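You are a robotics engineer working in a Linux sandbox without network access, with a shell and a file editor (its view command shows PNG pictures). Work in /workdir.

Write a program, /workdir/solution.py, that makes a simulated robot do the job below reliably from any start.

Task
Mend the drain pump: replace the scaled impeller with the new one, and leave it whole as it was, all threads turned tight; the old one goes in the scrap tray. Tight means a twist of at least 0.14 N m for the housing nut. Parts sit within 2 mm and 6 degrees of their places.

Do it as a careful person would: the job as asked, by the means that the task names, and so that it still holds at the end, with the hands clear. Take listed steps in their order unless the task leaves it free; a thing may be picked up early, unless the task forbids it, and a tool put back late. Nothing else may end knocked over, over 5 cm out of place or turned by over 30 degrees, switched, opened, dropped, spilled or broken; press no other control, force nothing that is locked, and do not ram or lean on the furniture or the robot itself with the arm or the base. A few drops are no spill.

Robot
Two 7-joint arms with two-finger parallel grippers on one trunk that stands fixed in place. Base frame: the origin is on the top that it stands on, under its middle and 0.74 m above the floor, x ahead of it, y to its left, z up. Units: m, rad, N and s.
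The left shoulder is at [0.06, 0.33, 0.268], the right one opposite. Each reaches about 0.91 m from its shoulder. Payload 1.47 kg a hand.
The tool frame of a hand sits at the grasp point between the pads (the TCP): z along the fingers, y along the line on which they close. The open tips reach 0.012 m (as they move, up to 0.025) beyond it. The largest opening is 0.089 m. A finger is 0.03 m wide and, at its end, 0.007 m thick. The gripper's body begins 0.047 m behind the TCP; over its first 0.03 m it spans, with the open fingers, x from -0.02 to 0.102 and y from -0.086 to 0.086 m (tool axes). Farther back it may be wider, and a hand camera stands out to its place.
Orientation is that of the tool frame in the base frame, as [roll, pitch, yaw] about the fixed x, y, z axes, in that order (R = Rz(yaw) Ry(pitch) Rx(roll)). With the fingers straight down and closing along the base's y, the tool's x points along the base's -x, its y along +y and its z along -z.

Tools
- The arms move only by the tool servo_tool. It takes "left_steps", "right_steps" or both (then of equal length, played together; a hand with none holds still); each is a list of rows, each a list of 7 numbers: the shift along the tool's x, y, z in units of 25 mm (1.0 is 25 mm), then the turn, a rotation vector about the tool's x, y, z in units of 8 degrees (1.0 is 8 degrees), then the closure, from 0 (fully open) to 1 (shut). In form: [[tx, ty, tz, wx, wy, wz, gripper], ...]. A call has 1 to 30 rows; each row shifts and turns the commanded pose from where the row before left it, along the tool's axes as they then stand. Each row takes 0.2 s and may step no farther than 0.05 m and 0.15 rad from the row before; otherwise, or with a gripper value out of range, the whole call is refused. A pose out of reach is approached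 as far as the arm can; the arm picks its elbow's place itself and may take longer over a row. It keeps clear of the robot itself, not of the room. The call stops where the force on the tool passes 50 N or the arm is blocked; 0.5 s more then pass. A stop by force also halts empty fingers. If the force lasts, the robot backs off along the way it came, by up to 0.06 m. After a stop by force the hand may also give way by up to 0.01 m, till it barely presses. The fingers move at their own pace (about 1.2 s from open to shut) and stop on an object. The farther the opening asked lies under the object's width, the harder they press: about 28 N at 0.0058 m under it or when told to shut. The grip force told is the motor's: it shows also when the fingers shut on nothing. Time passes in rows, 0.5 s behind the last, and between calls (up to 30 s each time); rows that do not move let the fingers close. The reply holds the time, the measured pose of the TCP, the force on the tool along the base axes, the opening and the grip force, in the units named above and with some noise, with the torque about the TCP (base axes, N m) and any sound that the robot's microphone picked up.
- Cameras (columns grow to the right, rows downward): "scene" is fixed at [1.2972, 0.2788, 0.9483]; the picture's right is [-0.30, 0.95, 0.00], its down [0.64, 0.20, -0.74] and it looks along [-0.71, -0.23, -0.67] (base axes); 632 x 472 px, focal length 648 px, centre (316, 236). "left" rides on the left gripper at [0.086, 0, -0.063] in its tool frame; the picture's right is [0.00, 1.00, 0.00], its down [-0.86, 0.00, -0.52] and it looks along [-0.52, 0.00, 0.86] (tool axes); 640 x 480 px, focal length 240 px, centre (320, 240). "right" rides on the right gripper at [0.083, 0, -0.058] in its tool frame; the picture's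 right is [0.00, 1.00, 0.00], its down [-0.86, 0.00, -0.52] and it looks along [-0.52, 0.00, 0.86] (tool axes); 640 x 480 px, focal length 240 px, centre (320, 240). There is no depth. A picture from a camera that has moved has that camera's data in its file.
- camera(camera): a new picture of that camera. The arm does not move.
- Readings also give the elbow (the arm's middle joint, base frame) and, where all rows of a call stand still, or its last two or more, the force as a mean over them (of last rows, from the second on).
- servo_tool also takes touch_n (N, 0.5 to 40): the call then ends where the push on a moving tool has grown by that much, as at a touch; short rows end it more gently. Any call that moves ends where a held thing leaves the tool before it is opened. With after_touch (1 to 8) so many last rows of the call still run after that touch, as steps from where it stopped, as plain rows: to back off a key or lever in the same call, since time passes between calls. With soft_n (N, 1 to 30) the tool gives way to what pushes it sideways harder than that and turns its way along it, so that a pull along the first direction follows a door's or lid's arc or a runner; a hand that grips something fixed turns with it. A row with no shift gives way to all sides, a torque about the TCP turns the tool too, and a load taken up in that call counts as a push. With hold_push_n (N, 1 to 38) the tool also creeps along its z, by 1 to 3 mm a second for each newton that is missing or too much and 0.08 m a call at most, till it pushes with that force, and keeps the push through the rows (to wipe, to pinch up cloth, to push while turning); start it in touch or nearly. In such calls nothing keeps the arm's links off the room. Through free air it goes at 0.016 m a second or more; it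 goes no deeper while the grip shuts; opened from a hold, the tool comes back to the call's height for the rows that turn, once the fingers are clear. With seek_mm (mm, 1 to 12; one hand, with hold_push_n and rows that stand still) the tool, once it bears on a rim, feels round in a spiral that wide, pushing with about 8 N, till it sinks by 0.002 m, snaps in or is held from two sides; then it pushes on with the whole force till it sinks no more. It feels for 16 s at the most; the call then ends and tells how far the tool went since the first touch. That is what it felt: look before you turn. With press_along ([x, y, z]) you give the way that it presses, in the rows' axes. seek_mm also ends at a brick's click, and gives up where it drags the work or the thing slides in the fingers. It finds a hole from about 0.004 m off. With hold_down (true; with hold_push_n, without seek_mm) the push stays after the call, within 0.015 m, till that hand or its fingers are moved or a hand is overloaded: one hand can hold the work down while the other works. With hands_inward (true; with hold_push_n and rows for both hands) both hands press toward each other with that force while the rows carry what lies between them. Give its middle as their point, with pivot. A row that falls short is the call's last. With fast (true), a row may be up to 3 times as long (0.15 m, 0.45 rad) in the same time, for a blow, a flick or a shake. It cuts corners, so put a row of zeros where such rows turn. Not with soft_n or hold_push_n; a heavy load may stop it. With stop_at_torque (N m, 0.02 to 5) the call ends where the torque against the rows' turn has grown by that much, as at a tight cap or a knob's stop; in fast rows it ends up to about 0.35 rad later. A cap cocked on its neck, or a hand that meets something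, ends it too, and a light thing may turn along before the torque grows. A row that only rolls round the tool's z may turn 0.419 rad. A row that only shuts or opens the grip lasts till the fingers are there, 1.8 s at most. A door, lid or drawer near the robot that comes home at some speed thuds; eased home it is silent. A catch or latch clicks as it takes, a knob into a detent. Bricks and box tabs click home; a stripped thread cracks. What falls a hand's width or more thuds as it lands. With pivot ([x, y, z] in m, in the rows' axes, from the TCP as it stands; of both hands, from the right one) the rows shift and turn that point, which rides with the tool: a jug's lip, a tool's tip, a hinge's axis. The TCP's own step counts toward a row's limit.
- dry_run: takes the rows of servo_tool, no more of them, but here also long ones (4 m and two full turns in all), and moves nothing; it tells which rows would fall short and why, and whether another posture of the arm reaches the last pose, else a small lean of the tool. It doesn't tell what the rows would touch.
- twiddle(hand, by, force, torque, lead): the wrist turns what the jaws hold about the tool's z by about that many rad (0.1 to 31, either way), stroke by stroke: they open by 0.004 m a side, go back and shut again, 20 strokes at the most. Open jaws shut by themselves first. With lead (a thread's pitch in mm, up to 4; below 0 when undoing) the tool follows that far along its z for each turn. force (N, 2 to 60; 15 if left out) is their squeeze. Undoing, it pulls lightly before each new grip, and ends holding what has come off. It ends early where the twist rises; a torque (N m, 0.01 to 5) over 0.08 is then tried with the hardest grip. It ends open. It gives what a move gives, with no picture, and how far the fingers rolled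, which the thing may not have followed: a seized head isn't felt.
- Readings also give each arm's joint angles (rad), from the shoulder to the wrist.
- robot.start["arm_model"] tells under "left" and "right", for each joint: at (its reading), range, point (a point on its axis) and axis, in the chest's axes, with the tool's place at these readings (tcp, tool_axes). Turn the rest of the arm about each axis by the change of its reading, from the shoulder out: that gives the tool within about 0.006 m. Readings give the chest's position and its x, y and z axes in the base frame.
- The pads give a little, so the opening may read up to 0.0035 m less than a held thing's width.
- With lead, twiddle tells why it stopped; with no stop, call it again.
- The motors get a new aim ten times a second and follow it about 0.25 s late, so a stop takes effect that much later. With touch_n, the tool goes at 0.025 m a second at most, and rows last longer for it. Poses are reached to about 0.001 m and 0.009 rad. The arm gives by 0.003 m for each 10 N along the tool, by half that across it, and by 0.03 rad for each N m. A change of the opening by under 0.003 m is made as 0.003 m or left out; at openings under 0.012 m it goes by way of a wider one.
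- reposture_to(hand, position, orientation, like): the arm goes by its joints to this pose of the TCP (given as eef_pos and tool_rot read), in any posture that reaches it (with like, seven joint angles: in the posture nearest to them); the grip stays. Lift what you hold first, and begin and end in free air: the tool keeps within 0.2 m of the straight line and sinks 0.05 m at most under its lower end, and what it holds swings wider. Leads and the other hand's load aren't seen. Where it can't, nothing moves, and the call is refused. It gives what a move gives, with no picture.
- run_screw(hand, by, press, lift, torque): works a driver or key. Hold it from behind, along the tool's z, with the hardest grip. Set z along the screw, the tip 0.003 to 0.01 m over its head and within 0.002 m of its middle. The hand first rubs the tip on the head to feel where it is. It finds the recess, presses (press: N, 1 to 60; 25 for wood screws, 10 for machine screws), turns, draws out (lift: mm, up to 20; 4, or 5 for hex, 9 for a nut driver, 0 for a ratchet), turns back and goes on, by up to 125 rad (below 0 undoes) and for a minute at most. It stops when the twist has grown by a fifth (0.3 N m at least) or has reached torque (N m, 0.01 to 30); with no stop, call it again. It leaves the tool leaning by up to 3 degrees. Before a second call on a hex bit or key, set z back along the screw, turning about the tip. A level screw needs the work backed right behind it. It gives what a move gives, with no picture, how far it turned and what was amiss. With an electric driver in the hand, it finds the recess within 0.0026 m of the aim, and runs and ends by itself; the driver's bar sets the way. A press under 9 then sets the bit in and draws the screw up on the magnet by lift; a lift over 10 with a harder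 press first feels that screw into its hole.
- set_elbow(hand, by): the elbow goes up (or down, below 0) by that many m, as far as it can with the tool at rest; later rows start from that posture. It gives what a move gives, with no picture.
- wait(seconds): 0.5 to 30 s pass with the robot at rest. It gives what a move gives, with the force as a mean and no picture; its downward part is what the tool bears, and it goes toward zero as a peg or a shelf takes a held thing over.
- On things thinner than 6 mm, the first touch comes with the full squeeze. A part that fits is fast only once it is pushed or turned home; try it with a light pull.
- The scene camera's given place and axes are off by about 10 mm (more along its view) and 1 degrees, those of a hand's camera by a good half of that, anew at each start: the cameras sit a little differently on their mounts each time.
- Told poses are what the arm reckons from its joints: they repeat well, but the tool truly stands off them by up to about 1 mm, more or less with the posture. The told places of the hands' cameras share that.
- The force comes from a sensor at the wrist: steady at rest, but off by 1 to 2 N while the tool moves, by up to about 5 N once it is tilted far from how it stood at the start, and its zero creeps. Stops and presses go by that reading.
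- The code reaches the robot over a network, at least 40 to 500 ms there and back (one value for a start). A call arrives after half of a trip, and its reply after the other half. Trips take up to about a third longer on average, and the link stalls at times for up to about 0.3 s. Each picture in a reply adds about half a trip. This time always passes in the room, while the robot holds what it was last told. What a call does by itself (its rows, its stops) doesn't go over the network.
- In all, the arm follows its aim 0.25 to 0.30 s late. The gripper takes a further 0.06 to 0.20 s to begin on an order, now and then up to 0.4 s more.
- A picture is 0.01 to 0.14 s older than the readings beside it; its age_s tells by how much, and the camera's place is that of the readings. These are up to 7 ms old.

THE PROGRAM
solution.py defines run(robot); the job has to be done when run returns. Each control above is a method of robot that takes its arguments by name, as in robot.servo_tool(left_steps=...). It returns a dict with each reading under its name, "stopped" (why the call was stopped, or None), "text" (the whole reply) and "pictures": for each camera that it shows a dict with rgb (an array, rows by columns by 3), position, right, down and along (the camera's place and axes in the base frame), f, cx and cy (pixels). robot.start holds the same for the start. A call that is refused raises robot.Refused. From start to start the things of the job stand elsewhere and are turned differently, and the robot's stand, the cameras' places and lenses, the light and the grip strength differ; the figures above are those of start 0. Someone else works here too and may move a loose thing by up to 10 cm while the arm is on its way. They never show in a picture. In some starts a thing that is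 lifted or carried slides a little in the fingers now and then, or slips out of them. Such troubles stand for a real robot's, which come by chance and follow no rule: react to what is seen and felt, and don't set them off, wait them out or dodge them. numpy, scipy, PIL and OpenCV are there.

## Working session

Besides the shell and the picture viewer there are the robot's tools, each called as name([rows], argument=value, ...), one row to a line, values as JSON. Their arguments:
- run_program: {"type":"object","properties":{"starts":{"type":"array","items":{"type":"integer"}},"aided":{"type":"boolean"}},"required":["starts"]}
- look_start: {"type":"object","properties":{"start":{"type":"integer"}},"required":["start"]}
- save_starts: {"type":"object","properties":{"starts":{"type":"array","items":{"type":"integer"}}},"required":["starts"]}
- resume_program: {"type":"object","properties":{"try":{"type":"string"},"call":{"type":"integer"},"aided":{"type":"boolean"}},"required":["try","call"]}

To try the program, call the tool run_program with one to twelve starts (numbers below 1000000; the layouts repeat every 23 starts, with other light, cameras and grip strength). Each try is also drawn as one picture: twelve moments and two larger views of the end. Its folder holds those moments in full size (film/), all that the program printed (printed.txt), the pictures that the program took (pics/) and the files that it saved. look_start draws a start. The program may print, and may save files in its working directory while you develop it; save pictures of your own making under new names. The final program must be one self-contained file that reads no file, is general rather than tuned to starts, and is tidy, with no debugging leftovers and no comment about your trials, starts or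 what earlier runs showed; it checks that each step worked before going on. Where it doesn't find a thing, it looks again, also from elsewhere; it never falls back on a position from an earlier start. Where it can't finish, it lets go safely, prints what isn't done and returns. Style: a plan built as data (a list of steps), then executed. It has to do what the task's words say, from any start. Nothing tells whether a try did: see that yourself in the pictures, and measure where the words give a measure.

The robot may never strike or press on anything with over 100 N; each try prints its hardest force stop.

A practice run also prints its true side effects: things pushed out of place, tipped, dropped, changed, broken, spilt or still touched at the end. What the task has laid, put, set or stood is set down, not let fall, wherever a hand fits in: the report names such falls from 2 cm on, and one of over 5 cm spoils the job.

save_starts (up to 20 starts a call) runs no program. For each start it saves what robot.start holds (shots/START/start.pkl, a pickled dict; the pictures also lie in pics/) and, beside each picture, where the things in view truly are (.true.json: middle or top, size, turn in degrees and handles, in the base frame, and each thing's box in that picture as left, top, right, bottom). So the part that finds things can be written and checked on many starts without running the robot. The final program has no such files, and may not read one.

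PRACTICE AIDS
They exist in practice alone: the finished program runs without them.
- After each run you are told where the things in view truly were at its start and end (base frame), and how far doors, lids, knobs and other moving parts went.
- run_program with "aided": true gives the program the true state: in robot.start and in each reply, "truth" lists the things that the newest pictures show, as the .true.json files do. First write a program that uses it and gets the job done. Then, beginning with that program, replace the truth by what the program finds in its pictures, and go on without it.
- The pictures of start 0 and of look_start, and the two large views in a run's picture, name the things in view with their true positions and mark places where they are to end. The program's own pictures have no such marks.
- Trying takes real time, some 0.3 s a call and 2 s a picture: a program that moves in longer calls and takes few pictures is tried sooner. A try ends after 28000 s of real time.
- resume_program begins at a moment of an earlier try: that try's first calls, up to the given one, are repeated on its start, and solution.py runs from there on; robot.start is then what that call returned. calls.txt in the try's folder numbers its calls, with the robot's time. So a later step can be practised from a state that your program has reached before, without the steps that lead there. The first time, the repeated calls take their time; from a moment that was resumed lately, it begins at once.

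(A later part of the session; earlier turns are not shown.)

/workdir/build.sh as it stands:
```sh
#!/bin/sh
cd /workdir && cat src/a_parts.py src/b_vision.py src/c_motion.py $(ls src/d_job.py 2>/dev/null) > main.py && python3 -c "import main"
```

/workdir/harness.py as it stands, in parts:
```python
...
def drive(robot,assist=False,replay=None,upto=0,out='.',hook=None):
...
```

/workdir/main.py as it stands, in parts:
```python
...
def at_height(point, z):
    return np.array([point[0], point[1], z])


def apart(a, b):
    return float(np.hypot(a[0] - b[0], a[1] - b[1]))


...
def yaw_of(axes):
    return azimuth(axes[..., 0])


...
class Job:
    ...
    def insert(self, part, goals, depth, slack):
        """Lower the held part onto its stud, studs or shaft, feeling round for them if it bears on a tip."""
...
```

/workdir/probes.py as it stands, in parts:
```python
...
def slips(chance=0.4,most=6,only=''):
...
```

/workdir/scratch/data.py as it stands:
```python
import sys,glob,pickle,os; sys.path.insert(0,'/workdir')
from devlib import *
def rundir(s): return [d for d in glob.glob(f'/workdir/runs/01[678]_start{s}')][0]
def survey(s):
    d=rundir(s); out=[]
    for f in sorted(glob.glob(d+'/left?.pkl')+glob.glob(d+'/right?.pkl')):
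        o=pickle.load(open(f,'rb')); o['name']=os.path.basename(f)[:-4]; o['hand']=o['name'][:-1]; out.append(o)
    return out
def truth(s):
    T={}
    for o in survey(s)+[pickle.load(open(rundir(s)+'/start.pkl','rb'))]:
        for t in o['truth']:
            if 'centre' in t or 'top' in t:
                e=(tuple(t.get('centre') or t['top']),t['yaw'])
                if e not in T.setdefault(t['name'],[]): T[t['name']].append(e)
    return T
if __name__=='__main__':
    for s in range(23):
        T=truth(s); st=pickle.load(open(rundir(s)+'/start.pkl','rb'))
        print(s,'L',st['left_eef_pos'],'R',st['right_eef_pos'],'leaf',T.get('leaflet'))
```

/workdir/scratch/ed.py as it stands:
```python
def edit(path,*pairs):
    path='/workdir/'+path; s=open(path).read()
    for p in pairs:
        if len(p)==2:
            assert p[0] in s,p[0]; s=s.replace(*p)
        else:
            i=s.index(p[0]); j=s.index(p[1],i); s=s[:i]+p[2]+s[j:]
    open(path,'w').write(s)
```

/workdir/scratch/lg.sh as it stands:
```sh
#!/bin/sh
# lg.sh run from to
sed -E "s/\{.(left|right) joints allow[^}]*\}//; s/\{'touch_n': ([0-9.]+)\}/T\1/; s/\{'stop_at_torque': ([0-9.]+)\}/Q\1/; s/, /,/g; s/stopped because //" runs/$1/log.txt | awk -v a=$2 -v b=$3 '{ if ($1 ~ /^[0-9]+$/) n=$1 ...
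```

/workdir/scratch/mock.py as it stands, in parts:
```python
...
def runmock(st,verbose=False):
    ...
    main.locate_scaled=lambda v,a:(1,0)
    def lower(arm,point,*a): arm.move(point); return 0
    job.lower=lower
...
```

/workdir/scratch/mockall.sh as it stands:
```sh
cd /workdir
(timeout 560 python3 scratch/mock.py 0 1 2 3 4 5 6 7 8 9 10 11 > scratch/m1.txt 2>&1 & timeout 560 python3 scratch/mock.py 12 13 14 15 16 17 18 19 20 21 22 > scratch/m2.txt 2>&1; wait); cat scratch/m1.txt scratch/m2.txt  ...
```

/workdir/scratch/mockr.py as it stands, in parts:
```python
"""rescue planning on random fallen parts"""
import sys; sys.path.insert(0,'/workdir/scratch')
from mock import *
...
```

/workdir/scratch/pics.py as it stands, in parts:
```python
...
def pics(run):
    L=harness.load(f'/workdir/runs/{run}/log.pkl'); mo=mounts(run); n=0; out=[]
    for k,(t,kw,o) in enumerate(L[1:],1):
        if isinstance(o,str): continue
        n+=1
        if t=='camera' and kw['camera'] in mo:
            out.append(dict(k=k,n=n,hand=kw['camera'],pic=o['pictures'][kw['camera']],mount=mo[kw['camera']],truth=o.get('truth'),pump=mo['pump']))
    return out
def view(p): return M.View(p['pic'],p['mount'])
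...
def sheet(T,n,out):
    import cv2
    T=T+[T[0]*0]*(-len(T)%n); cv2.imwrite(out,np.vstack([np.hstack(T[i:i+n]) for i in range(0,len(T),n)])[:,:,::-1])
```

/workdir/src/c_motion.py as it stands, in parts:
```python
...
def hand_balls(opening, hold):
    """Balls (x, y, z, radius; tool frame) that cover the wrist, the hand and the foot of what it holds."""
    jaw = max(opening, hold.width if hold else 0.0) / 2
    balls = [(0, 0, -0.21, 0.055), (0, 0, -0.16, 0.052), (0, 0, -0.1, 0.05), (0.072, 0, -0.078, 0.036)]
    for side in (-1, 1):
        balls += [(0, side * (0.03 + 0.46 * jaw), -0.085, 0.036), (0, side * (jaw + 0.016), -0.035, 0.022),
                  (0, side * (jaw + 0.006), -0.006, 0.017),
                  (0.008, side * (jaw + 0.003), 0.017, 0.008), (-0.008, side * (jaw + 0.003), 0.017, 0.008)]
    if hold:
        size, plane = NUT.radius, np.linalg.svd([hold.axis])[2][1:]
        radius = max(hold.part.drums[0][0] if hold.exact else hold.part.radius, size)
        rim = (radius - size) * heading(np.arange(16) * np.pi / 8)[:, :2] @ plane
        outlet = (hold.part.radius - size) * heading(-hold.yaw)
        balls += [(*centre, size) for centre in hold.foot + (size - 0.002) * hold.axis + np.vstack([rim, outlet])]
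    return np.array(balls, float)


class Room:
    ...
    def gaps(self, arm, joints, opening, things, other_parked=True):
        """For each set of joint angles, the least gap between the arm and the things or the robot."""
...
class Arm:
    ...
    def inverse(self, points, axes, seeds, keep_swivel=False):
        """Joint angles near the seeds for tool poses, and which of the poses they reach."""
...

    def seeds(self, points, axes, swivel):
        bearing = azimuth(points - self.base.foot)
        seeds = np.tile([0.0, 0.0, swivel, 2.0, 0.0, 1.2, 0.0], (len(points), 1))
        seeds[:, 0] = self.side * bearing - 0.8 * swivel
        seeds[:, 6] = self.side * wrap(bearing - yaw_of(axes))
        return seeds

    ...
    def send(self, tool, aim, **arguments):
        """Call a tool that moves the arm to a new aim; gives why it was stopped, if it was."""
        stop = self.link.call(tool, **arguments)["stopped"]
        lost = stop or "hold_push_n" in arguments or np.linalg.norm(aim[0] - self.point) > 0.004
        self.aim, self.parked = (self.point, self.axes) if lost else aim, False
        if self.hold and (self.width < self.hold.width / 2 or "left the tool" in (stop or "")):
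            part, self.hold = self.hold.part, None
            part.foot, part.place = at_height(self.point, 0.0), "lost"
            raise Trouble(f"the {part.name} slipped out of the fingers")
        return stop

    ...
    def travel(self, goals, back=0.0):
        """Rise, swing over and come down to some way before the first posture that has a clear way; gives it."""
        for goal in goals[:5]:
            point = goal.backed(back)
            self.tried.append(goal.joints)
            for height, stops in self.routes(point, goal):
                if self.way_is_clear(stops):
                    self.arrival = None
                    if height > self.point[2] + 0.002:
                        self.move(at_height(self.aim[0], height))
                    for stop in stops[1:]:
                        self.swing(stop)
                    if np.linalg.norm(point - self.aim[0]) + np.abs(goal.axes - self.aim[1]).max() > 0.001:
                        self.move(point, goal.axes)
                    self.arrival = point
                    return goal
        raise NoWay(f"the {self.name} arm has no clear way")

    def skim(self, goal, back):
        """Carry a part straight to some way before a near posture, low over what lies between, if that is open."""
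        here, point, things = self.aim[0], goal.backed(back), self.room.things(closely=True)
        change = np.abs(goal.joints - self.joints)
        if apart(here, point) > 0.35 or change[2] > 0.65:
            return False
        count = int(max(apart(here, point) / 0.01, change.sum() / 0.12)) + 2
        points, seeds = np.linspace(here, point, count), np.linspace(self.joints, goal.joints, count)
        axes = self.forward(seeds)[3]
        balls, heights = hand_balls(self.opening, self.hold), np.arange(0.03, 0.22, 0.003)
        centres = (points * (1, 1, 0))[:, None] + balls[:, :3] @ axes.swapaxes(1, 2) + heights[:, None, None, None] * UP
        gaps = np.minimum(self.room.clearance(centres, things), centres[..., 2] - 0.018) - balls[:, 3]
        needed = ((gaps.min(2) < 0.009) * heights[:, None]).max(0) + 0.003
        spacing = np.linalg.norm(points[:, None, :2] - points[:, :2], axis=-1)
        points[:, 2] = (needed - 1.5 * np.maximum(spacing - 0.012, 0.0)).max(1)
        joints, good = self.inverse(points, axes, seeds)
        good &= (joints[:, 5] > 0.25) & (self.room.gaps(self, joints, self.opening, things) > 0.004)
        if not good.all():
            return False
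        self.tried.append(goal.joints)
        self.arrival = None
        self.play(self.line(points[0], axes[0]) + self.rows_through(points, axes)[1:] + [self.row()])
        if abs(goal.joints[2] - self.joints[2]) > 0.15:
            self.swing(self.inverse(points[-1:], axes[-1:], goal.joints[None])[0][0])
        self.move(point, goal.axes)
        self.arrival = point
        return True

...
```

```bash
cd /workdir; sed -i 's/    def lower(arm,point,\*a): arm.move(point); return 0/    def lower(arm,point,*a): arm.move(point); return 0/' scratch/mock.py; sh scratch/mockall.sh 300
```

```text
 1 0 right [0.11, 0.32] spans [2.4, 2.4, 2.4] 3 t 914 calls 343 cpu 11 leafgap 0.032 ~ rvta[ 0.35 -0.09] ~ rvta[0.52 0.02] ~ rvta[ 0.41 -0.09] r^hou ~ rvta[ 0.24 -0.04] r^sca ~ rvtr[0.5  0.24]t-10 r^new ~ rvpu r^hou ~ rvpu r^fir ~ r^sec ~ r^thi ~
 1 1 right [0.2, 0.32] spans [0.6, 1.8, 2.4] 2 t 1148 calls 506 cpu 12 leafgap 0.077 ~ rvta[ 0.24 -0.06] ~ rvta[0.32 0.19] ~ rvta[ 0.23 -0.12] r^hou ~ rvta[0.26 0.06] r^sca ~ rvta[0.3  0.25] l^sca / lvtr[0.14 0.54] r^new ~ rvpu r^hou ~ rvpu r^fir ~ r^sec / r^thi ~
 1 2 right [0.11, 0.32] spans [2.4, 2.4, 2.4] 3 t 838 calls 318 cpu 10 leafgap 0.032 ~ rvta[0.52 0.04] ~ rvta[ 0.5  -0.02] ~ rvta[0.23 0.01] r^hou ~ rvta[ 0.35 -0.11] r^sca ~ rvtr[0.51 0.17] r^new ~ rvpu r^hou ~ rvpu r^fir ~ r^sec ~ r^thi ~
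 1 3 right [0.27, 0.28] spans [2.4, 0.4, 2.4] 3 t 1274 calls 594 cpu 14 leafgap 0.079 / rvta[ 0.16 -0.12] ~ rvta[0.21 0.21] ~ rvta[ 0.21 -0.09] r^hou ~ rvta[0.17 0.02] r^sca ~ rvta[0.21 0.14] l^scas0.5 / lvtr[0.05 0.53]t-10 l^new ~ lvta[0.21 0.14] r^new ~ rvpu r^hou ~ rvpu r^firs-1.0 / r^sec ~ 
 1 4 left [0.29, 0.26] spans [2.4, 2.4, 1.1] 3 t 976 calls 396 cpu 13 leafgap 0.048 ~ lvta[ 0.2  -0.22] ~ lvta[ 0.21 -0.28] / lvta[-0.01  0.12] l^hou ~ lvta[ 0.18 -0.03] l^sca / lvtr[0.13 0.11] r^new / rvta[ 0.21 -0.15] l^new ~ lvpu l^hou ~ lvpu l^fir / l^sec ~ l^this-1.0 /
 1 5 right [0.21, 0.32] spans [2.4, 0.4, 2.4] 3 t 1272 calls 593 cpu 12 leafgap 0.02 / rvta[ 0.15 -0.12] ~ rvta[0.21 0.21] ~ rvta[ 0.21 -0.12] r^hou ~ rvta[0.17 0.02] r^sca ~ rvta[0.21 0.14] l^scas0.5 / lvtr[0.15 0.5 ]t-10 l^newt-10 / lvta[0.21 0.14]t-10 r^new ~ rvpu r^hou ~ rvpu r^firs-1.0 / r
 1 6 right [0.22, 0.32] spans [2.4, 2.4, 2.4] 3 t 889 calls 337 cpu 11 leafgap 0.041 ~ rvta[ 0.23 -0.1 ] ~ rvta[0.32 0.14] ~ rvta[ 0.17 -0.11] r^hou ~ rvta[0.26 0.01] r^sca / rvtr[0.04 0.17] l^new / lvta[0.29 0.21] r^new ~ rvpu r^hou ~ rvpu r^fir ~ r^sec ~ r^thi ~
 1 7 right [0.12, 0.32] spans [2.4, 2.4, 2.4] 3 t 902 calls 340 cpu 11 leafgap 0.011 ~ rvta[0.44 0.19] ~ rvta[0.52 0.07] ~ rvta[ 0.45 -0.06] r^hou ~ rvta[ 0.3  -0.09] l^sca ~ lvtr[0.62 0.24] r^new ~ rvpu r^hou ~ rvpu r^fir ~ r^sec ~ r^thi ~
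 1 8 right [0.32, 0.32] spans [2.4, 2.4, 1.3] 3 t 968 calls 384 cpu 10 leafgap 0.029 ~ rvta[0.27 0.28] ~ rvta[ 0.3  -0.18] ~ rvta[0.22 0.26] r^hou ~ rvta[0.28 0.03] r^sca ~ rvtr[ 0.2  -0.11] l^newt-10s-1.0 / lvta[0.26 0.19]t-10 r^new ~ rvpu r^hou ~ rvpu r^fir ~ r^sec ~ r^thi /
 1 9 right [0.25, 0.32] spans [2.4, 2.4, 2.4] 3 t 924 calls 353 cpu 13 leafgap 0.102 / rvta[ 0.15 -0.12] ~ rvta[0.21 0.22] ~ rvta[0.27 0.08] r^hou ~ rvta[ 0.23 -0.05] l^sca / lvtr[0.19 0.46]t-10 l^newt-10 / lvta[0.26 0.14]t-10 r^new ~ rvpu r^hou ~ rvpu r^firs-1.0 / r^sec ~ r^thi ~
 1 10 right [0.1, 0.32] spans [2.4, 2.4, 2.4] 3 t 906 calls 344 cpu 12 leafgap 0.019 ~ rvta[ 0.23 -0.12] ~ rvta[0.52 0.06] ~ rvta[ 0.35 -0.09] r^hou ~ rvta[0.5  0.16] l^sca / lvtr[0.53 0.38] l^new ~ lvta[ 0.29 -0.05] r^new ~ rvpu r^hou ~ rvpu r^fir ~ r^sec ~ r^thi ~
 1 11 right [0.22, 0.32] spans [2.4, 2.4, 2.4] 3 t 926 calls 352 cpu 11 leafgap 0.085 ~ rvta[ 0.23 -0.11] ~ rvta[0.32 0.14] ~ rvta[ 0.18 -0.08] r^hou ~ rvta[0.26 0.01] l^scas-1.0 / lvtr[0.26 0.46] l^new / lvta[0.29 0.21] r^new ~ rvpu r^hou ~ rvpu r^fir ~ r^sec ~ r^thi ~
 1 12 left [0.31, 0.25] spans [2.4, 2.4, 2.4] 3 t 830 calls 316 cpu 10 leafgap 0.097 ~ lvta[ 0.32 -0.04] ~ lvta[0.32 0.02] / lvta[ 0.09 -0.17] l^hou ~ lvta[ 0.28 -0.18] l^sca ~ lvtr[0.22 0.18]t-10 l^new ~ lvpu l^hou ~ lvpu l^fir ~ l^sec ~ l^thi ~
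 1 13 left [0.32, 0.32] spans [2.4, 0.5, 2.4] 3 t 1172 calls 515 cpu 10 leafgap 0.017 ~ lvta[ 0.27 -0.21] ~ lvta[ 0.26 -0.27] ~ lvta[0.23 0.1 ] l^hou ~ lvta[ 0.28 -0.09] l^sca ~ lvtr[ 0.2 -0.4]t-20 l^new ~ lvpu l^hou ~ lvpu l^fir ~ l^sec ~ l^thi ~
 1 14 left [0.31, 0.26] spans [2.4, 2.4, 2.4] 3 t 830 calls 314 cpu 11 leafgap 0.104 ~ lvta[0.21 0.03] ~ lvta[ 0.27 -0.11] ~ lvta[ 0.26 -0.16] l^hou ~ lvta[0.1  0.08] l^sca ~ lvtr[0.23 0.15] l^new ~ lvpu l^hou ~ lvpu l^fir ~ l^sec ~ l^thi ~
 1 15 left [0.32, 0.32] spans [2.4, 0.5, 2.4] 3 t 1230 calls 543 cpu 13 leafgap 0.025 ~ lvta[ 0.26 -0.23] ~ lvta[ 0.26 -0.29] ~ lvta[0.24 0.09] l^hou ~ lvta[ 0.24 -0.03] l^sca ~ lvta[ 0.27 -0.15] r^sca / rvtr[ 0.19 -0.5 ]t-10 r^new ~ rvta[ 0.27 -0.15] l^new ~ lvpu l^hou ~ lvpu l^fir ~ l^sec ~ l
 1 16 left [0.31, 0.26] spans [2.4, 2.4, 2.4] 3 t 895 calls 341 cpu 11 leafgap 0.078 ~ lvta[0.23 0.1 ] ~ lvta[ 0.32 -0.1 ] ~ lvta[ 0.26 -0.27] l^hou ~ lvta[ 0.26 -0.  ] l^sca / lvtr[0.05 0.14]t-10 r^newt-10 ~ rvta[ 0.3 -0.2]t-10 l^new ~ lvpu l^hou ~ lvpu l^fir ~ l^sec ~ l^thi ~
 1 17 left [0.32, 0.24] spans [2.4, 2.4, 2.4] 3 t 829 calls 314 cpu 10 leafgap 0.107 ~ lvta[ 0.27 -0.08] ~ lvta[0.26 0.14] ~ lvta[ 0.23 -0.23] l^hou ~ lvta[0.23 0.03] l^sca / lvtr[0.11 0.15]t-10 l^new ~ lvpu l^hou ~ lvpu l^fir ~ l^sec ~ l^thi ~
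 1 18 left [0.32, 0.28] spans [2.4, 2.4, 2.4] 3 t 894 calls 341 cpu 11 leafgap 0.105 ~ lvta[0.23 0.1 ] ~ lvta[ 0.32 -0.11] ~ lvta[ 0.26 -0.27] l^hou ~ lvta[ 0.27 -0.  ] l^sca ~ lvtr[0.06 0.13]t-10 r^newt-10s-1.0 / rvta[ 0.3 -0.2]t-10 l^new ~ lvpu l^hou ~ lvpu l^fir ~ l^sec ~ l^thi ~
 1 19 left [0.32, 0.3] spans [2.4, 2.4, 2.4] 3 t 850 calls 318 cpu 11 leafgap 0.131 ~ lvta[0.24 0.09] ~ lvta[0.2  0.13] ~ lvta[ 0.32 -0.12] l^hou ~ lvta[ 0.27 -0.02] l^sca ~ lvtr[0.06 0.17]t-20 l^new ~ lvpu l^hou ~ lvpu l^fir ~ l^sec ~ l^thi ~
 1 20 right [0.25, 0.28] spans [2.4, 2.4, 2.4] 2 t 842 calls 320 cpu 11 leafgap 0.125 / rvta[ 0.14 -0.11] ~ rvta[0.32 0.09] ~ rvta[0.32 0.01] r^hou ~ rvta[ 0.24 -0.09] r^sca ~ rvtr[0.21 0.31]t-10 r^news-1.0 / rvpu r^hou ~ rvpu r^firs-1.0 / r^sec ~ r^thi ~
 1 21 left [0.32, 0.32] spans [2.4, 0.5, 2.4] 3 t 1185 calls 518 cpu 10 leafgap 0.013 ~ lvta[ 0.28 -0.14] ~ lvta[0.27 0.08] ~ lvta[0.28 0.14] l^hou ~ lvta[ 0.24 -0.03] l^sca ~ lvtr[ 0.2  -0.36]t-10 l^news-0.5 ~ lvpu l^hou ~ lvpu l^fir ~ l^sec ~ l^thi ~
 1 22 right [0.11, 0.32] spans [2.4, 2.4, 2.4] 3 t 878 calls 330 cpu 11 leafgap 0.008 ~ rvta[ 0.23 -0.12] ~ rvta[0.52 0.06] ~ rvta[ 0.35 -0.09] r^hou ~ rvta[0.5  0.16] l^sca / lvtr[0.63 0.3 ] r^new ~ rvpu r^hou ~ rvpu r^fir ~ r^sec ~ r^thi ~
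```

```bash
cd /workdir; cat > /tmp/e1.py <<'EOF'
import sys; sys.path.insert(0,'/workdir/scratch')
from ed import edit
edit('src/c_motion.py',
('max(hold.part.drums[0][0] if hold.exact else hold.part.radius, size)','max(hold.part.drums[0][0], size)'),
('''            part, self.hold = self.hold.part, None
            part.foot, part.place = at_height(self.point, 0.0), "lost"
''','''            part = self.hold.part
            part.foot, part.yaw, part.place = at_height(self.point, 0.0), yaw_of(self.axes) + self.hold.yaw, "lost"
            self.hold = None
'''),
('''        change = np.abs(goal.joints - self.joints)
        if apart(here, point) > 0.35 or change[2] > 0.65:
            return False
        count = int(max(apart(here, point) / 0.01, change.sum() / 0.12)) + 2
''','''        count = int(max(apart(here, point) / 0.01, np.abs(goal.joints - self.joints).sum() / 0.12)) + 2
'''),
('''        joints, good = self.inverse(points, axes, seeds)
        good &= (joints[:, 5] > 0.25)''','''        self.tried.append(goal.joints)
        self.arrival = None''','''        joints = self.follow(points, axes)
        if (joints is None or abs(joints[-1, 2] - goal.joints[2]) > 0.65
                or self.room.gaps(self, joints, self.opening, things).min() < 0.004):
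            return False
'''),
('''    def seeds(self, points''','''    def follow(self, points, axes):
        """The joint angles that the arm passes on its way through tool poses; None if the wrist runs out of room."""
        joints = [self.joints[None]]
        for point, pose in zip(points, axes):
            reached, good = self.inverse(point[None], pose[None], joints[-1])
            if not good[0] or reached[0, 5] < 0.25 or abs(reached[0, 6]) > 2.9:
                return None
            joints.append(reached)
        return np.vstack(joints[1:])

    def seeds(self, points'''),
('to some way before a near posture, low','to some way before a posture, low'))
EOF
python3 /tmp/e1.py && ./build.sh && sh scratch/mockall.sh 400 | awk '{n=gsub(/ \/( |$)/,"&"); print $2,$3,"travels",n, ($0 ~ /FAIL|EXC|!!/ ? $0 : "")}' | tr '\n' ';' | cut -c1-1500; python3 scratch/mockr.py "housing" 0.1 6 4 | cut -c1-300
```

```text
0 right travels 0 ;1 right travels 2 ;2 right travels 0 ;3 right travels 3 ;4 left travels 5 ;5 right travels 3 ;6 right travels 1 ;7 right travels 0 ;8 right travels 2 ;9 right travels 3 ;10 right travels 0 ;11 right travels 1 ;12 left travels 1 ;13 left travels 0 ;14 left travels 0 ;15 left travels 1 ;16 left travels 1 ;17 left travels 1 ;18 left travels 1 ;19 left travels 0 ;20 right travels 2 ;21 left travels 0 ;22 right travels 0 ;
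4 left cpu 3 l0~>-0=0, l-0~>0=0, l-0~>-0=0, l0~>-0=0, l0~>0=0, l0~>0=0,
```

```bash
cd /workdir; cat > solution.py <<'EOF'
import os; os.environ['OMP_NUM_THREADS']='1'
import sys; sys.path.insert(0,'/workdir')
import harness, probes
def run(robot): harness.drive(robot,hook=probes.slips(0.15,2))
EOF
python3 -c "print([(s,s%23) for s in (207,208,210,211,215,216,219,220)])"; free -m | head -2
```

```text
[(207, 0), (208, 1), (210, 3), (211, 4), (215, 8), (216, 9), (219, 12), (220, 13)]
               total        used        free      shared  buff/cache   available
Mem:            3984         313        3428          13         462        3670
```

run_program(starts=[207,208,210,211,215,216,219,220], aided=true)

```text
start 207: the program ran to its end; ended at 1310 s after 519 calls; force stops 0; side effects: none; picture: runs/030_start207/film.png
truly, at the start (base frame, m): new impeller middle [0.275, -0.155, 0.013], turned -63.0 degrees; pump housing middle [0.375, 0.056, 0.085], turned 45.0 degrees; housing nut middle [0.335, 0.096, 0.08], turned 45.0 degrees; housing nut middle [0.356, 0.011, 0.08], turned 45.0 degrees; housing nut middle [0.42, 0.075, 0.08], turned 45.0 degrees; scaled impeller middle [0.371, 0.06, 0.073], turned 45.0 degrees; scrap tray top [0.505, 0.244, 0.004], turned 84.0 degrees; leaflet middle [0.243, 0.262, 0.133], turned 45.0 degrees; scrap tray middle [0.505, 0.244, 0.013], turned 84.0 degrees
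truly, at the end (base frame, m): new impeller middle [0.371, 0.061, 0.073], turned -75.0 degrees; pump housing middle [0.376, 0.056, 0.085], turned 45.0 degrees; housing nut middle [0.335, 0.096, 0.08], turned -110.0 degrees; housing nut middle [0.356, 0.011, 0.08], turned -85.0 degrees; housing nut middle [0.42, 0.075, 0.08], turned -91.0 degrees; scaled impeller middle [0.504, 0.242, 0.017], turned -90.0 degrees; scrap tray top [0.505, 0.244, 0.004], turned 84.0 degrees
[92 t210 lay the first nut aside]   ~DROP first nut [-35, 32, 101]
[93 t215 lay the first nut aside]   the first nut slipped out of the fingers
[101 t227 lay the first nut aside]   ~found first nut fallen lean 84 true 78 at [-129, -17, 10] err [-1.3, -0.2, 0.5]
[123 t282 lay the first nut aside]   ~found first nut fallen lean 84 true 78 at [-26, -143, 10] err [1.1, -1.0, 0.5]
[144 t335 lay the first nut aside]   ~found first nut table lean 0 true 0 at [-7, -145, 14] err [-0.7, -0.7, -0.5]
[315 t757 screw the first nut on tight]   ~DROP first nut [-31, 4, 116]
[316 t766 screw the first nut on tight]   the first nut slipped out of the fingers
[324 t781 screw the first nut on tight]   ~found first nut fallen lean 81 true 79 at [-43, -11, 75] err [-0.1, 0.6, -0.1]
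[343 t827 screw the first nut on tight]   ~found first nut fallen lean 84 true 90 at [-101, -133, 10] err [-1.5, 0.0, -0.5]
[376 t914 screw the first nut on tight]   ~found first nut table lean 0 true 0 at [-117, -102, 15] err [-1.2, -0.0, -0.5]
[518 t1310 take the hands away] The pump is mended.
end t 1309.6 calls 518 cpu 34

start 208: the program ran to its end; ended at 875 s after 418 calls; force stops 0; side effects: none; picture: runs/030_start208/film.png
truly, at the start (base frame, m): new impeller middle [0.167, -0.082, 0.013], turned -46.0 degrees; pump housing middle [0.176, 0.205, 0.085], turned 90.0 degrees; housing nut middle [0.119, 0.205, 0.08], turned 90.0 degrees; housing nut middle [0.194, 0.16, 0.08], turned 90.0 degrees; housing nut middle [0.194, 0.25, 0.08], turned 90.0 degrees; scaled impeller middle [0.17, 0.205, 0.073], turned 90.0 degrees; scrap tray top [0.14, 0.539, 0.004], turned 129.0 degrees; scrap tray middle [0.14, 0.539, 0.013], turned 129.0 degrees
truly, at the end (base frame, m): new impeller middle [0.167, -0.082, 0.013], turned -46.0 degrees; pump housing middle [0.207, 0.13, 0.064], turned 34.0 degrees; housing nut middle [0.244, -0.064, 0.015], turned 161.0 degrees; housing nut middle [0.232, -0.124, 0.015], turned -10.0 degrees; housing nut middle [0.316, 0.189, 0.015], turned 116.0 degrees; scaled impeller middle [0.17, 0.205, 0.073], turned 87.0 degrees; scrap tray top [0.14, 0.539, 0.004], turned 129.0 degrees
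ething on their way to the housing
[293 t630 lift the housing off and lay it aside]   ~found housing fallen lean 34 true 53 at [43, -46, 85] err [2.0, 20.9, 22.1]
[296 t640 lift the housing off and lay it aside]   the fingers met something on their way to the housing
[306 t657 lift the housing off and lay it aside]   ~found housing fallen lean 32 true 53 at [15, -25, 73] err [-26.2, 43.0, 11.1]
[309 t664 lift the housing off and lay it aside]   the fingers met something on their way to the housing
[320 t682 lift the housing off and lay it aside]   ~found housing fallen lean 33 true 53 at [12, -26, 73] err [-25.2, 43.5, 10.0]
[323 t689 lift the housing off and lay it aside]   the fingers met something on their way to the housing
[333 t708 lift the housing off and lay it aside]   ~found housing fallen lean 30 true 51 at [10, -27, 77] err [-27.6, 42.5, 14.2]
[340 t722 lift the housing off and lay it aside]   the housing is not between the fingers
[353 t744 lift the housing off and lay it aside]   ~found housing fallen lean 30 true 51 at [12, -26, 80] err [-32.4, 39.2, 15.8]
[357 t753 lift the housing off and lay it aside]   the housing is not between the fingers
[368 t774 lift the housing off and lay it aside]   ~found housing fallen lean 30 true 48 at [37, -55, 74] err [-4.3, 13.2, 10.3]
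[371 t782 lift the housing off and lay it aside]   the fingers met something on their way to the housing
[381 t800 lift the housing off and lay it aside]   ~found housing fallen lean 17 true 48 at [7, -27, 95] err [-34.4, 41.3, 30.5]
[385 t811 lift the housing off and lay it aside]   the housing is not between the fingers
[396 t828 lift the housing off and lay it aside]   ~found housing fallen lean 34 true 48 at [30, -58, 83] err [-11.2, 10.5, 18.9]
[400 t838 lift the housing off and lay it aside]   the right arm was stopped in row 1 (right hand): the held thing left the tool; the commanded pose is now the measured one
[410 t857 lift the housing off and lay it aside]   ~found housing fallen lean 31 true 48 at [14, -25, 76] err [-26.1, 43.5, 12.5]
[414 t866 lift the housing off and lay it aside]   the housing is not between the fingers
[418 t875 lift the housing off and lay it aside] Not done: lift the housing off and lay it aside; put the scaled impeller in the scrap tray; set the new impeller on the shaft; set the housing on the studs; screw the first nut on tight; screw the second nut on tight; screw the third nut on tight; take the hands away
end t 875.2 calls 418 cpu 22

start 210: the program ran to its end; ended at 1508 s after 770 calls; force stops 0; side effects: none; picture: runs/030_start210/film.png
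truly, at the start (base frame, m): new impeller middle [0.083, -0.114, 0.013], turned -89.0 degrees; pump housing middle [0.076, 0.155, 0.085], turned 90.0 degrees; housing nut middle [0.019, 0.155, 0.08], turned 90.0 degrees; housing nut middle [0.094, 0.11, 0.08], turned 90.0 degrees; housing nut middle [0.094, 0.2, 0.08], turned 90.0 degrees
truly, at the end (base frame, m): pump housing middle [0.076, 0.156, 0.085], turned 90.0 degrees; housing nut middle [0.019, 0.155, 0.08], turned 105.0 degrees; housing nut middle [0.094, 0.11, 0.08], turned -15.0 degrees; housing nut middle [0.094, 0.2, 0.08], turned 44.0 degrees; scaled impeller middle [0.05, 0.521, 0.017], turned 139.0 degrees; scrap tray top [0.049, 0.522, 0.004], turned 110.0 degrees
[297 t572 lay the third nut aside]   ~DROP third nut [104, -183, 32]
[298 t580 lay the third nut aside]   the third nut slipped out of the fingers
[307 t596 lay the third nut aside]   ~found third nut fallen lean 180 true None at [158, -152, 15] err None
[329 t646 lay the third nut aside]   ~found third nut fallen lean 84 true 78 at [136, -247, 10] err [1.3, 1.6, 0.5]
[351 t687 lay the third nut aside]   ~found third nut table lean 0 true 0 at [135, -243, 15] err [-0.8, 0.2, -0.5]
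[416 t804 put the scaled impeller in the scrap tray]   ~DROP scaled impeller [141, -4, 40]
[417 t808 put the scaled impeller in the scrap tray]   the scaled impeller slipped out of the fingers
[430 t832 put the scaled impeller in the scrap tray]   ~found scaled impeller table lean 0 true 0 at [138, -2, 13] err [-0.5, 1.3, 0.0]
[770 t1508 take the hands away] The pump is mended.
end t 1508.0 calls 770 cpu 29

start 211: the program ran to its end; ended at 1345 s after 680 calls; force stops 0; side effects: none; picture: runs/030_start211/film.png
truly, at the start (base frame, m): new impeller middle [0.125, -0.571, 0.013], turned -20.0 degrees; pump housing middle [0.076, -0.145, 0.085], turned 90.0 degrees; housing nut middle [0.019, -0.145, 0.08], turned 90.0 degrees; housing nut middle [0.094, -0.19, 0.08], turned 90.0 degrees; housing nut middle [0.094, -0.1, 0.08], turned 90.0 degrees; scaled impeller middle [0.07, -0.145, 0.073], turned 90.0 degrees; scrap tray top [0.128, 0.12, 0.004], turned 107.0 degrees; scrap tray middle [0.128, 0.12, 0.013], turned 107.0 degrees
truly, at the end (base frame, m): new impeller middle [0.07, -0.145, 0.073], turned 91.0 degrees; pump housing middle [0.076, -0.146, 0.085], turned 90.0 degrees; housing nut middle [0.019, -0.145, 0.08], turned -63.0 degrees; housing nut middle [0.094, -0.19, 0.08], turned -116.0 degrees; housing nut middle [0.094, -0.1, 0.08], turned -39.0 degrees; scaled impeller middle [0.129, 0.11, 0.017], turned 75.0 degrees; scrap tray top [0.128, 0.12, 0.004], turned 107.0 degrees
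[680 t1345 take the hands away] The pump is mended.
end t 1345.1 calls 680 cpu 16

start 215: the program ran to its end; ended at 1186 s after 546 calls; force stops 0; side effects: none; picture: runs/030_start215/film.png
truly, at the start (base frame, m): new impeller middle [0.013, 0.495, 0.013], turned -70.0 degrees; pump housing middle [0.124, 0.145, 0.085], turned -90.0 degrees; housing nut middle [0.181, 0.145, 0.08], turned -90.0 degrees; housing nut middle [0.106, 0.19, 0.08], turned -90.0 degrees; housing nut middle [0.106, 0.1, 0.08], turned -90.0 degrees; scrap tray top [0.202, -0.112, 0.004], turned -85.0 degrees; leaflet middle [0.489, 0.16, 0.133], turned -84.0 degrees
truly, at the end (base frame, m): new impeller middle [0.13, 0.145, 0.073], turned 150.0 degrees; pump housing middle [0.125, 0.145, 0.085], turned -90.0 degrees; housing nut middle [0.181, 0.145, 0.08], turned -136.0 degrees; housing nut middle [0.106, 0.19, 0.08], turned -156.0 degrees; housing nut middle [0.106, 0.1, 0.08], turned -43.0 degrees; scaled impeller middle [0.202, -0.111, 0.017], turned -120.0 degrees; scrap tray top [0.202, -0.112, 0.004], turned -85.0 degrees
[86 t174 lay the first nut aside]   ~DROP first nut [87, 60, 42]
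[87 t179 lay the first nut aside]   the first nut slipped out of the fingers
[97 t194 lay the first nut aside]   ~found first nut table lean 0 true 0 at [86, 60, 14] err [0.7, 0.5, -0.5]
[111 t219 lay the first nut aside]   the first nut has not stayed where it was set
[119 t234 lay the first nut aside]   ~found first nut table lean 0 true 0 at [137, 138, 14] err [0.4, -0.2, -0.5]
[305 t648 set the new impeller on the shaft]   the new impeller did not go on
[341 t707 screw the first nut on tight]   ~DROP first nut [72, 33, 74]
[342 t714 screw the first nut on tight]   the first nut slipped out of the fingers
[350 t727 screw the first nut on tight]   ~found first nut fallen lean 84 true 78 at [150, 104, 10] err [0.6, 0.0, 0.5]
[372 t774 screw the first nut on tight]   ~found first nut table lean 0 true 0 at [126, -75, 14] err [0.4, 0.3, -0.5]
[546 t1186 take the hands away] The pump is mended.
end t 1185.5 calls 546 cpu 25

start 216: the program ran to its end; ended at 493 s after 219 calls; force stops 0; side effects: none; picture: runs/030_start216/film.png
truly, at the start (base frame, m): new impeller middle [0.171, -0.243, 0.013], turned 7.0 degrees; pump housing middle [0.126, 0.105, 0.085], turned 90.0 degrees; housing nut middle [0.069, 0.105, 0.08], turned 90.0 degrees; housing nut middle [0.144, 0.06, 0.08], turned 90.0 degrees; housing nut middle [0.144, 0.15, 0.08], turned 90.0 degrees; scrap tray top [0.184, 0.457, 0.004], turned 53.0 degrees
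truly, at the end (base frame, m): new impeller middle [0.171, -0.243, 0.013], turned 7.0 degrees; pump housing middle [0.126, 0.105, 0.085], turned 90.0 degrees; housing nut middle [0.149, -0.125, 0.015], turned 0.0 degrees; housing nut middle [0.144, 0.06, 0.08], turned 90.0 degrees; housing nut middle [0.158, 0.185, 0.016], turned 86.0 degrees; scrap tray top [0.184, 0.457, 0.004], turned 53.0 degrees
[94 t198 lay the first nut aside]   ~DROP first nut [83, -136, 138]
[95 t203 lay the first nut aside]   the first nut slipped out of the fingers
[103 t218 lay the first nut aside]   ~found first nut fallen lean 180 true None at [69, -78, 15] err None
[128 t280 lay the first nut aside]   ~found first nut fallen lean 84 true 78 at [23, -233, 10] err [1.7, 1.9, 0.5]
[160 t353 lay the first nut aside]   ~found first nut table lean 0 true 0 at [25, -228, 15] err [-0.4, 0.5, -0.5]
[204 t458 lay the second nut aside]   ~DROP second nut [59, 87, 53]
[205 t466 lay the second nut aside]   the second nut slipped out of the fingers
[215 t481 lay the second nut aside]   ~found second nut fallen lean 42 true 38 at [38, 81, 15] err [0.3, 2.2, -0.6]
[215 t481 lay the second nut aside]   the second nut cannot be reached where it lies
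[215 t481 lay the second nut aside]   the second nut cannot be reached where it lies
[215 t481 lay the second nut aside]   the second nut cannot be reached where it lies
[215 t481 lay the second nut aside]   the second nut cannot be reached where it lies
[215 t481 lay the second nut aside]   the second nut cannot be reached where it lies
[215 t481 lay the second nut aside]   the second nut cannot be reached where it lies
[215 t481 lay the second nut aside]   the second nut cannot be reached where it lies
[215 t481 lay the second nut aside]   the second nut cannot be reached where it lies
[215 t481 lay the second nut aside]   the second nut cannot be reached where it lies
[215 t481 lay the second nut aside]   the second nut cannot be reached where it lies
[215 t481 lay the second nut aside]   the second nut cannot be reached where it lies
[218 t493 lay the second nut aside] Not done: lay the second nut aside; unscrew the third nut; lay the third nut aside; lift the housing off and lay it aside; put the scaled impeller in the scrap tray; set the new impeller on the shaft; set the housing on the studs; screw the first nut on tight; screw the second nut on tight; screw the third nut on tight; take the hands away
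end t 492.9 calls 218 cpu 25

start 219: the program ran to its end; ended at 936 s after 446 calls; force stops 0; side effects: dp nut2 on the floor; picture: runs/030_start219/film.png
truly, at the start (base frame, m): new impeller middle [0.162, -0.173, 0.013], turned 114.0 degrees; pump housing middle [0.176, -0.045, 0.085], turned 90.0 degrees; housing nut middle [0.119, -0.045, 0.08], turned 90.0 degrees; housing nut middle [0.194, -0.09, 0.08], turned 90.0 degrees; housing nut middle [0.194, 0.0, 0.08], turned 90.0 degrees; scrap tray top [0.215, 0.189, 0.004], turned 58.0 degrees; scrap tray middle [0.215, 0.189, 0.013], turned 58.0 degrees
truly, at the end (base frame, m): pump housing middle [0.177, -0.045, 0.085], turned 90.0 degrees; housing nut middle [0.119, -0.045, 0.08], turned -155.0 degrees; housing nut middle [0.317, -0.076, 0.015], turned 83.0 degrees; scaled impeller middle [0.216, 0.187, 0.017], turned 120.0 degrees; scrap tray top [0.215, 0.189, 0.004], turned 58.0 degrees
[284 t620 screw the second nut on tight]   ~DROP second nut [63, 44, 77]
[285 t626 screw the second nut on tight]   the second nut slipped out of the fingers
[306 t664 screw the second nut on tight]   ~not at [-0.113 -0.28   0.012] true (array([ 0.119, -0.045,  0.08 ]), 0)
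[317 t686 screw the second nut on tight]   ~not at [ 0.109 -0.075  0.076] true (array([ 0.119, -0.045,  0.08 ]), 0)
[325 t702 screw the second nut on tight]   ~not at [ 0.036 -0.118  0.012] true (array([ 0.119, -0.045,  0.08 ]), 0)
[340 t729 screw the second nut on tight]   ~not at [ 0.045 -0.136  0.028] true (array([ 0.119, -0.045,  0.08 ]), 0)
[442 t926 screw the second nut on tight]   the second nut cannot be found
[446 t936 screw the second nut on tight] Not done: screw the second nut on tight; screw the third nut on tight; take the hands away
end t 935.6 calls 446 cpu 49

start 220: the program ran to its end; ended at 1250 s after 624 calls; force stops 0; side effects: none; picture: runs/030_start220/film.png
truly, at the start (base frame, m): new impeller middle [0.191, -0.014, 0.013], turned -115.0 degrees; pump housing middle [0.124, -0.155, 0.085], turned -90.0 degrees; housing nut middle [0.181, -0.155, 0.08], turned -90.0 degrees; housing nut middle [0.106, -0.11, 0.08], turned -90.0 degrees; housing nut middle [0.106, -0.2, 0.08], turned -90.0 degrees; scrap tray top [0.2, -0.428, 0.004], turned -85.0 degrees; leaflet middle [0.445, -0.285, 0.133], turned -110.0 degrees; scrap tray middle [0.2, -0.428, 0.013], turned -85.0 degrees
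truly, at the end (base frame, m): pump housing middle [0.124, -0.156, 0.085], turned -90.0 degrees; housing nut middle [0.181, -0.155, 0.08], turned -163.0 degrees; housing nut middle [0.106, -0.11, 0.08], turned -101.0 degrees; housing nut middle [0.106, -0.2, 0.08], turned -135.0 degrees; scaled impeller middle [0.202, -0.423, 0.017], turned 60.0 degrees; scrap tray top [0.2, -0.428, 0.004], turned -85.0 degrees
[225 t427 lay the second nut aside]   the second nut slipped out of the fingers
[234 t444 lay the second nut aside]   ~found second nut fallen lean 84 true 78 at [131, -139, 10] err [-0.8, -2.1, 0.5]
[256 t487 lay the second nut aside]   ~found second nut table lean 0 true 0 at [100, 260, 15] err [-0.4, -0.9, -0.5]
[624 t1250 take the hands away] The pump is mended.
end t 1249.7 calls 624 cpu 19
```

```bash
cd /workdir; grep -n '~' runs/030_start208/printed.txt | head -4 | cut -c1-200; sh scratch/lg.sh 030_start208 266 296 200 | grep -v 'camera\|repos'; echo; sh scratch/lg.sh 030_start215 106 111 200; sh scratch/lg.sh 030_start215 294 305 250; cat scratch/pics.py
```

```text
1:[258 t555 lift the housing off and lay it aside]   ~DROP housing [24, -42, 99]
3:[267 t574 lift the housing off and lay it aside]   ~found housing fallen lean 32 true 59 at [20, -57, 86] err [-16.6, 15.8, 22.5]
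5:[280 t605 lift the housing off and lay it aside]   ~found housing fallen lean 32 true 53 at [13, -25, 75] err [-24.4, 43.3, 13.0]
7:[293 t630 lift the housing off and lay it aside]   ~found housing fallen lean 34 true 53 at [43, -46, 85] err [2.0, 20.9, 22.1]
  MATCH 0.67 0.076 [0.1926 0.1501 0.06  ]
##   ~found housing fallen lean 32 true 59 at [20,-57,86] err [-16.6,15.8,22.5]
268 t577 r servo 1r dz0.0 roll0.00 g0.41  p [0.1943,0.1939,0.17] q [1.33,0.29,-0.01,1.84,0.0,1.01,2.63] F [0.3,0.0,-0.2] Tz 0.02 w 0.0523 0.0   
270 t584 r servo 3r dz55.0 roll-0.00 g0.41 T6 p [0.1942,0.1309,0.1234] q [1.18,0.04,0.08,2.44,0.67,0.4,-0.41] F [0.4,-0.5,1.0] Tz 0.04 w 0.0523 0.1 !row 2: the force on the tool changed by as much as 
##   the fingers met something on their way to the housing
271 t585 r servo 1r dz0.0 roll0.00 g0.28  p [0.1935,0.1306,0.123] q [1.18,0.04,0.08,2.44,0.67,0.4,-0.41] F [0.6,0.0,-0.1] Tz 0.07 w 0.0644 0.0   
272 t588 r servo 3r dz-46.7 roll0.00 g0.28 T15 p [0.1996,0.11,0.165] q [1.14,-0.11,0.06,2.47,0.57,0.52,-0.34] F [0.6,0.0,-0.3] Tz 0.06 w 0.0644 0.0   
  MATCH 0.73 0.076 [0.2011 0.1609 0.076 ]
##   ~found housing fallen lean 32 true 53 at [13,-25,75] err [-24.4,43.3,13.0]
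281 t607 r servo 1r dz0.0 roll0.00 g0.41  p [0.1696,0.1924,0.1704] q [0.92,0.3,0.5,1.87,-0.17,1.01,2.26] F [0.3,0.2,-0.3] Tz 0.02 w 0.0523 0.0   
283 t612 r servo 3r dz55.0 roll-0.00 g0.41 T6 p [0.1774,0.1939,0.115] q [1.35,0.52,0.02,1.64,-0.07,1.21,2.22] F [0.1,0.2,0.3] Tz 0.03 w 0.0523 0.6 !row 3: the force on the tool changed by as much as w
##   the fingers met something on their way to the housing
284 t613 r servo 1r dz0.0 roll0.00 g0.28  p [0.1773,0.1938,0.1148] q [1.35,0.52,0.02,1.64,-0.07,1.21,2.22] F [0.3,0.0,-0.2] Tz 0.01 w 0.0644 0.1   
285 t616 r servo 3r dz-48.2 roll0.00 g0.28 T15 p [0.178,0.2035,0.1615] q [1.36,0.5,0.03,1.53,-0.07,1.34,2.22] F [0.3,-0.1,-0.2] Tz -0.01 w 0.0644 0.0   
  MATCH 0.67 0.076 [0.2009 0.1547 0.076 ]
##   ~found housing fallen lean 34 true 53 at [43,-46,85] err [2.0,20.9,22.1]
294 t633 r servo 1r dz0.0 roll0.00 g0.41  p [0.2325,0.1866,0.17] q [1.19,0.3,0.06,1.83,-0.03,1.01,-2.66] F [0.3,0.1,-0.2] Tz 0.01 w 0.0523 0.1   
296 t640 r servo 3r dz55.0 roll-0.00 g0.41 T6 p [0.2317,0.1467,0.1202] q [1.0,0.29,0.01,2.07,0.77,0.94,0.23] F [0.4,-0.7,0.5] Tz 0.04 w 0.0523 0.4 !row 2: the force on the tool changed by as much as w
##   the fingers met something on their way to the housing

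106 t212 r servo 13r dz-24.9 roll-0.00 g1.00  p [0.2739,0.2876,0.0778] q [1.18,0.94,0.03,1.05,0.08,1.29,0.65] F [0.3,0.1,-0.2] Tz 0.01 w 0.0219 28.2   HELD [-0.6,0.2,0.4] tilt 0
107 t213 r servo 2r dz10.1 roll0.00 g1.00  p [0.274,0.2881,0.0672] q [1.18,0.95,0.04,1.06,0.08,1.27,0.65] F [0.2,-0.1,-0.3] Tz 0.01 w 0.0219 27.7   HELD [-0.5,-0.3,-0.2] tilt 0
  SKIM True
108 t216 r servo 20r dz27.1 roll0.00 g1.00 T3.5 p [0.2714,0.2864,0.0479] q [1.18,0.96,0.04,1.09,0.08,1.22,0.65] F [0.1,-0.2,0.8] Tz 0.01 w 0.0219 27.6 !row 15: the force on the tool changed by as much
109 t218 r servo 1r dz0.0 roll0.00 g0.62  p [0.2714,0.2864,0.0478] q [1.18,0.96,0.04,1.09,0.08,1.22,0.65] F [0.3,-0.2,0.2] Tz 0.0 w 0.0337 0.1   
110 t219 r servo 3r dz-55.0 roll0.00 g0.62  p [0.2795,0.2906,0.1022] q [1.18,0.94,0.04,0.97,0.08,1.37,0.66] F [0.3,0.2,0.0] Tz 0.01 w 0.0337 0.0   
111 camera right
  MATCH 0.14 0.011 [0.2679 0.2843 0.0145]
##   the first nut has not stayed where it was set
294 t612 r servo 16r dz-69.2 roll0.09 g1.00  p [0.1308,0.1453,0.1295] q [1.32,0.16,0.11,2.14,-0.03,0.84,0.9] F [-0.3,0.2,0.5] Tz 0.0 w 0.0148 28.0   HELD [-0.6,-0.2,3.1] tilt 0
295 t613 r servo 2r dz-0.4 roll0.00 g1.00  p [0.1308,0.1453,0.1295] q [1.32,0.16,0.11,2.14,-0.03,0.84,0.91] F [-0.2,0.0,-0.1] Tz 0.01 w 0.0148 27.3   HELD [-0.6,-0.2,3.1] tilt 0
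  SKIM True
296 t617 r servo 26r dz34.4 roll-0.00 g1.00 T3.5 p [0.1312,0.1459,0.104] q [1.31,0.21,0.11,2.17,-0.04,0.77,0.91] F [-0.5,0.0,0.9] Tz 0.01 w 0.0148 28.3 !row 20: the force on the tool changed by as much as was asked  HELD [-1.3,0.1,3.6] tilt 0
  SEEK ["right joints allow a turn about the tool's z of: [2.269,-4.538]",'the right tool went since the first touch: [0.0006,-0.0011,-0.0011]']
297 t635 r servo 2r dz0.0 roll0.00 g1.00 {'hold_push_n': 8,'seek_mm': 4} p [0.1318,0.145,0.1025] q [1.28,0.2,0.14,2.18,-0.02,0.75,0.87] F [-12.0,8.9,6.2] Tz -0.04 w 0.0148 27.8  {'the right tool went since the first touch': [0.0006,-0.0011,-0.0011]} 
298 t636 r servo 2r dz-26.9 roll0.00 g1.00  p [0.1396,0.1381,0.1236] q [1.27,0.16,0.14,2.17,-0.02,0.83,0.87] F [-0.4,0.0,0.3] Tz 0.01 w 0.0151 27.9   HELD [-0.9,-0.9,3.2] tilt 4
299 t637 r servo 2r dz-5.8 roll0.00 g1.00  p [0.1317,0.1454,0.1295] q [1.28,0.17,0.14,2.14,-0.03,0.85,0.89] F [-0.4,-0.1,0.3] Tz 0.01 w 0.0151 27.8   HELD [-1.1,-0.7,3.1] tilt 4
300 t641 r servo 16r dz55.7 roll0.29 g1.00  p [0.2571,0.1996,0.0723] q [1.18,0.5,0.04,1.83,-0.03,0.8,0.98] F [-0.4,-0.2,0.4] Tz 0.01 w 0.0151 27.8   HELD [-0.8,-0.6,2.9] tilt 4
301 t642 r servo 2r dz11.6 roll0.00 g1.00  p [0.2572,0.1996,0.0608] q [1.18,0.52,0.04,1.84,-0.03,0.78,0.98] F [-0.4,-0.2,0.5] Tz 0.02 w 0.0151 27.8   HELD [-0.8,-0.6,2.4] tilt 4
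  SKIM True
302 t645 r servo 20r dz27.2 roll0.00 g1.00 T3.5 p [0.2568,0.2004,0.0442] q [1.18,0.56,0.04,1.84,-0.03,0.74,0.98] F [-0.5,0.0,0.5] Tz 0.01 w 0.0148 27.8 !row 13: the force on the tool changed by as much as was asked  HELD [-1.4,-1.0,2.8] tilt 3
303 t646 r servo 1r dz0.0 roll0.00 g0.70  p [0.2568,0.2004,0.0442] q [1.18,0.56,0.04,1.84,-0.03,0.74,0.98] F [-0.5,-0.2,0.5] Tz 0.01 w 0.0269 0.1   
304 t648 r servo 3r dz-55.0 roll0.00 g0.70  p [0.2565,0.1996,0.1001] q [1.17,0.46,0.05,1.81,-0.03,0.87,0.98] F [-0.4,0.0,0.5] Tz 0.02 w 0.0269 0.1   
305 camera right
  MATCH 0.84 0.024 [0.2566 0.2004 0.013 ]
##   the new impeller did not go on
"""calibrated pictures of a run: pics(run) -> list of dict(k,n,view,truth,hand)"""
import sys; sys.path.insert(0,'/workdir')
import harness, numpy as np, main as M, re
def mounts(run):
    out={}; hand=None
    for l in open(f'/workdir/runs/{run}/log.txt'):
        if ' camera ' in l: hand=l.split()[-1]
        m=re.search(r'CAL \(array\(\[([^]]*)\]\), array\(\[([^]]*)\]\), np.float64\(([^)]*)\)',l)
        if m: out[hand]=np.array([float(x) for x in m[1].split(',')]); out['pump']=np.array([float(x) for x in m[2].split(',')]),float(m[3])
    return out
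def pics(run):
    L=harness.load(f'/workdir/runs/{run}/log.pkl'); mo=mounts(run); n=0; out=[]
    for k,(t,kw,o) in enumerate(L[1:],1):
        if isinstance(o,str): continue
        n+=1
        if t=='camera' and kw['camera'] in mo:
            out.append(dict(k=k,n=n,hand=kw['camera'],pic=o['pictures'][kw['camera']],mount=mo[kw['camera']],truth=o.get('truth'),pump=mo['pump']))
    return out
def view(p): return M.View(p['pic'],p['mount'])
def tagged(run):
    tags={}; last=None
    for l in open(f'/workdir/runs/{run}/log.txt'):
        if l.startswith(('SIDE','FAR','NEAR')): last=l.strip()
        elif ' camera ' in l:
            if last: tags[int(l.split()[0])]=last
            last=None
    out=[p for p in pics(run) if p['n'] in tags]
    for p in out: p['tag']=tags[p['n']]; p['run']=run
    return out
def tr(p,name,near):
    key={'housing':'pump housing'}.get(name,'housing nut' if 'nut' in name else name)
    c=[t for t in p['truth'] if t['name']==key and 'centre' in t]
    return min(c,key=lambda t:np.linalg.norm(np.array(t['centre'])[:2]-near[:2])) if c else None
def sheet(T,n,out):
    import cv2
    T=T+[T[0]*0]*(-len(T)%n); cv2.imwrite(out,np.vstack([np.hstack(T[i:i+n]) for i in range(0,len(T),n)])[:,:,::-1])
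```

```bash
cd /workdir; cat > /tmp/v.py <<'EOF'
import sys; sys.path.insert(0,'/workdir/scratch')
from pics import *
import cv2
T=[]
for run,ns,col in (('030_start215',[111],'golden'),('030_start208',range(262,268),'plain')):
    for p in pics(run):
        if p['n'] in ns:
            v=view(p); c=getattr(v,col)()
            T.append(cv2.resize(np.vstack([v.rgb[:330],np.repeat(c[:330,:,None]*255,3,2)]).astype(np.uint8),None,fx=0.6,fy=0.6,interpolation=cv2.INTER_AREA)); print(run,p['n'],v.eye)
sheet(T,4,'/tmp/s.png')
EOF
python3 /tmp/v.py
```

```text
030_start215 111 [0.2858 0.3237 0.2606]
030_start208 263 [0.1535 0.1673 0.2309]
030_start208 265 [0.2097 0.1084 0.2316]
```

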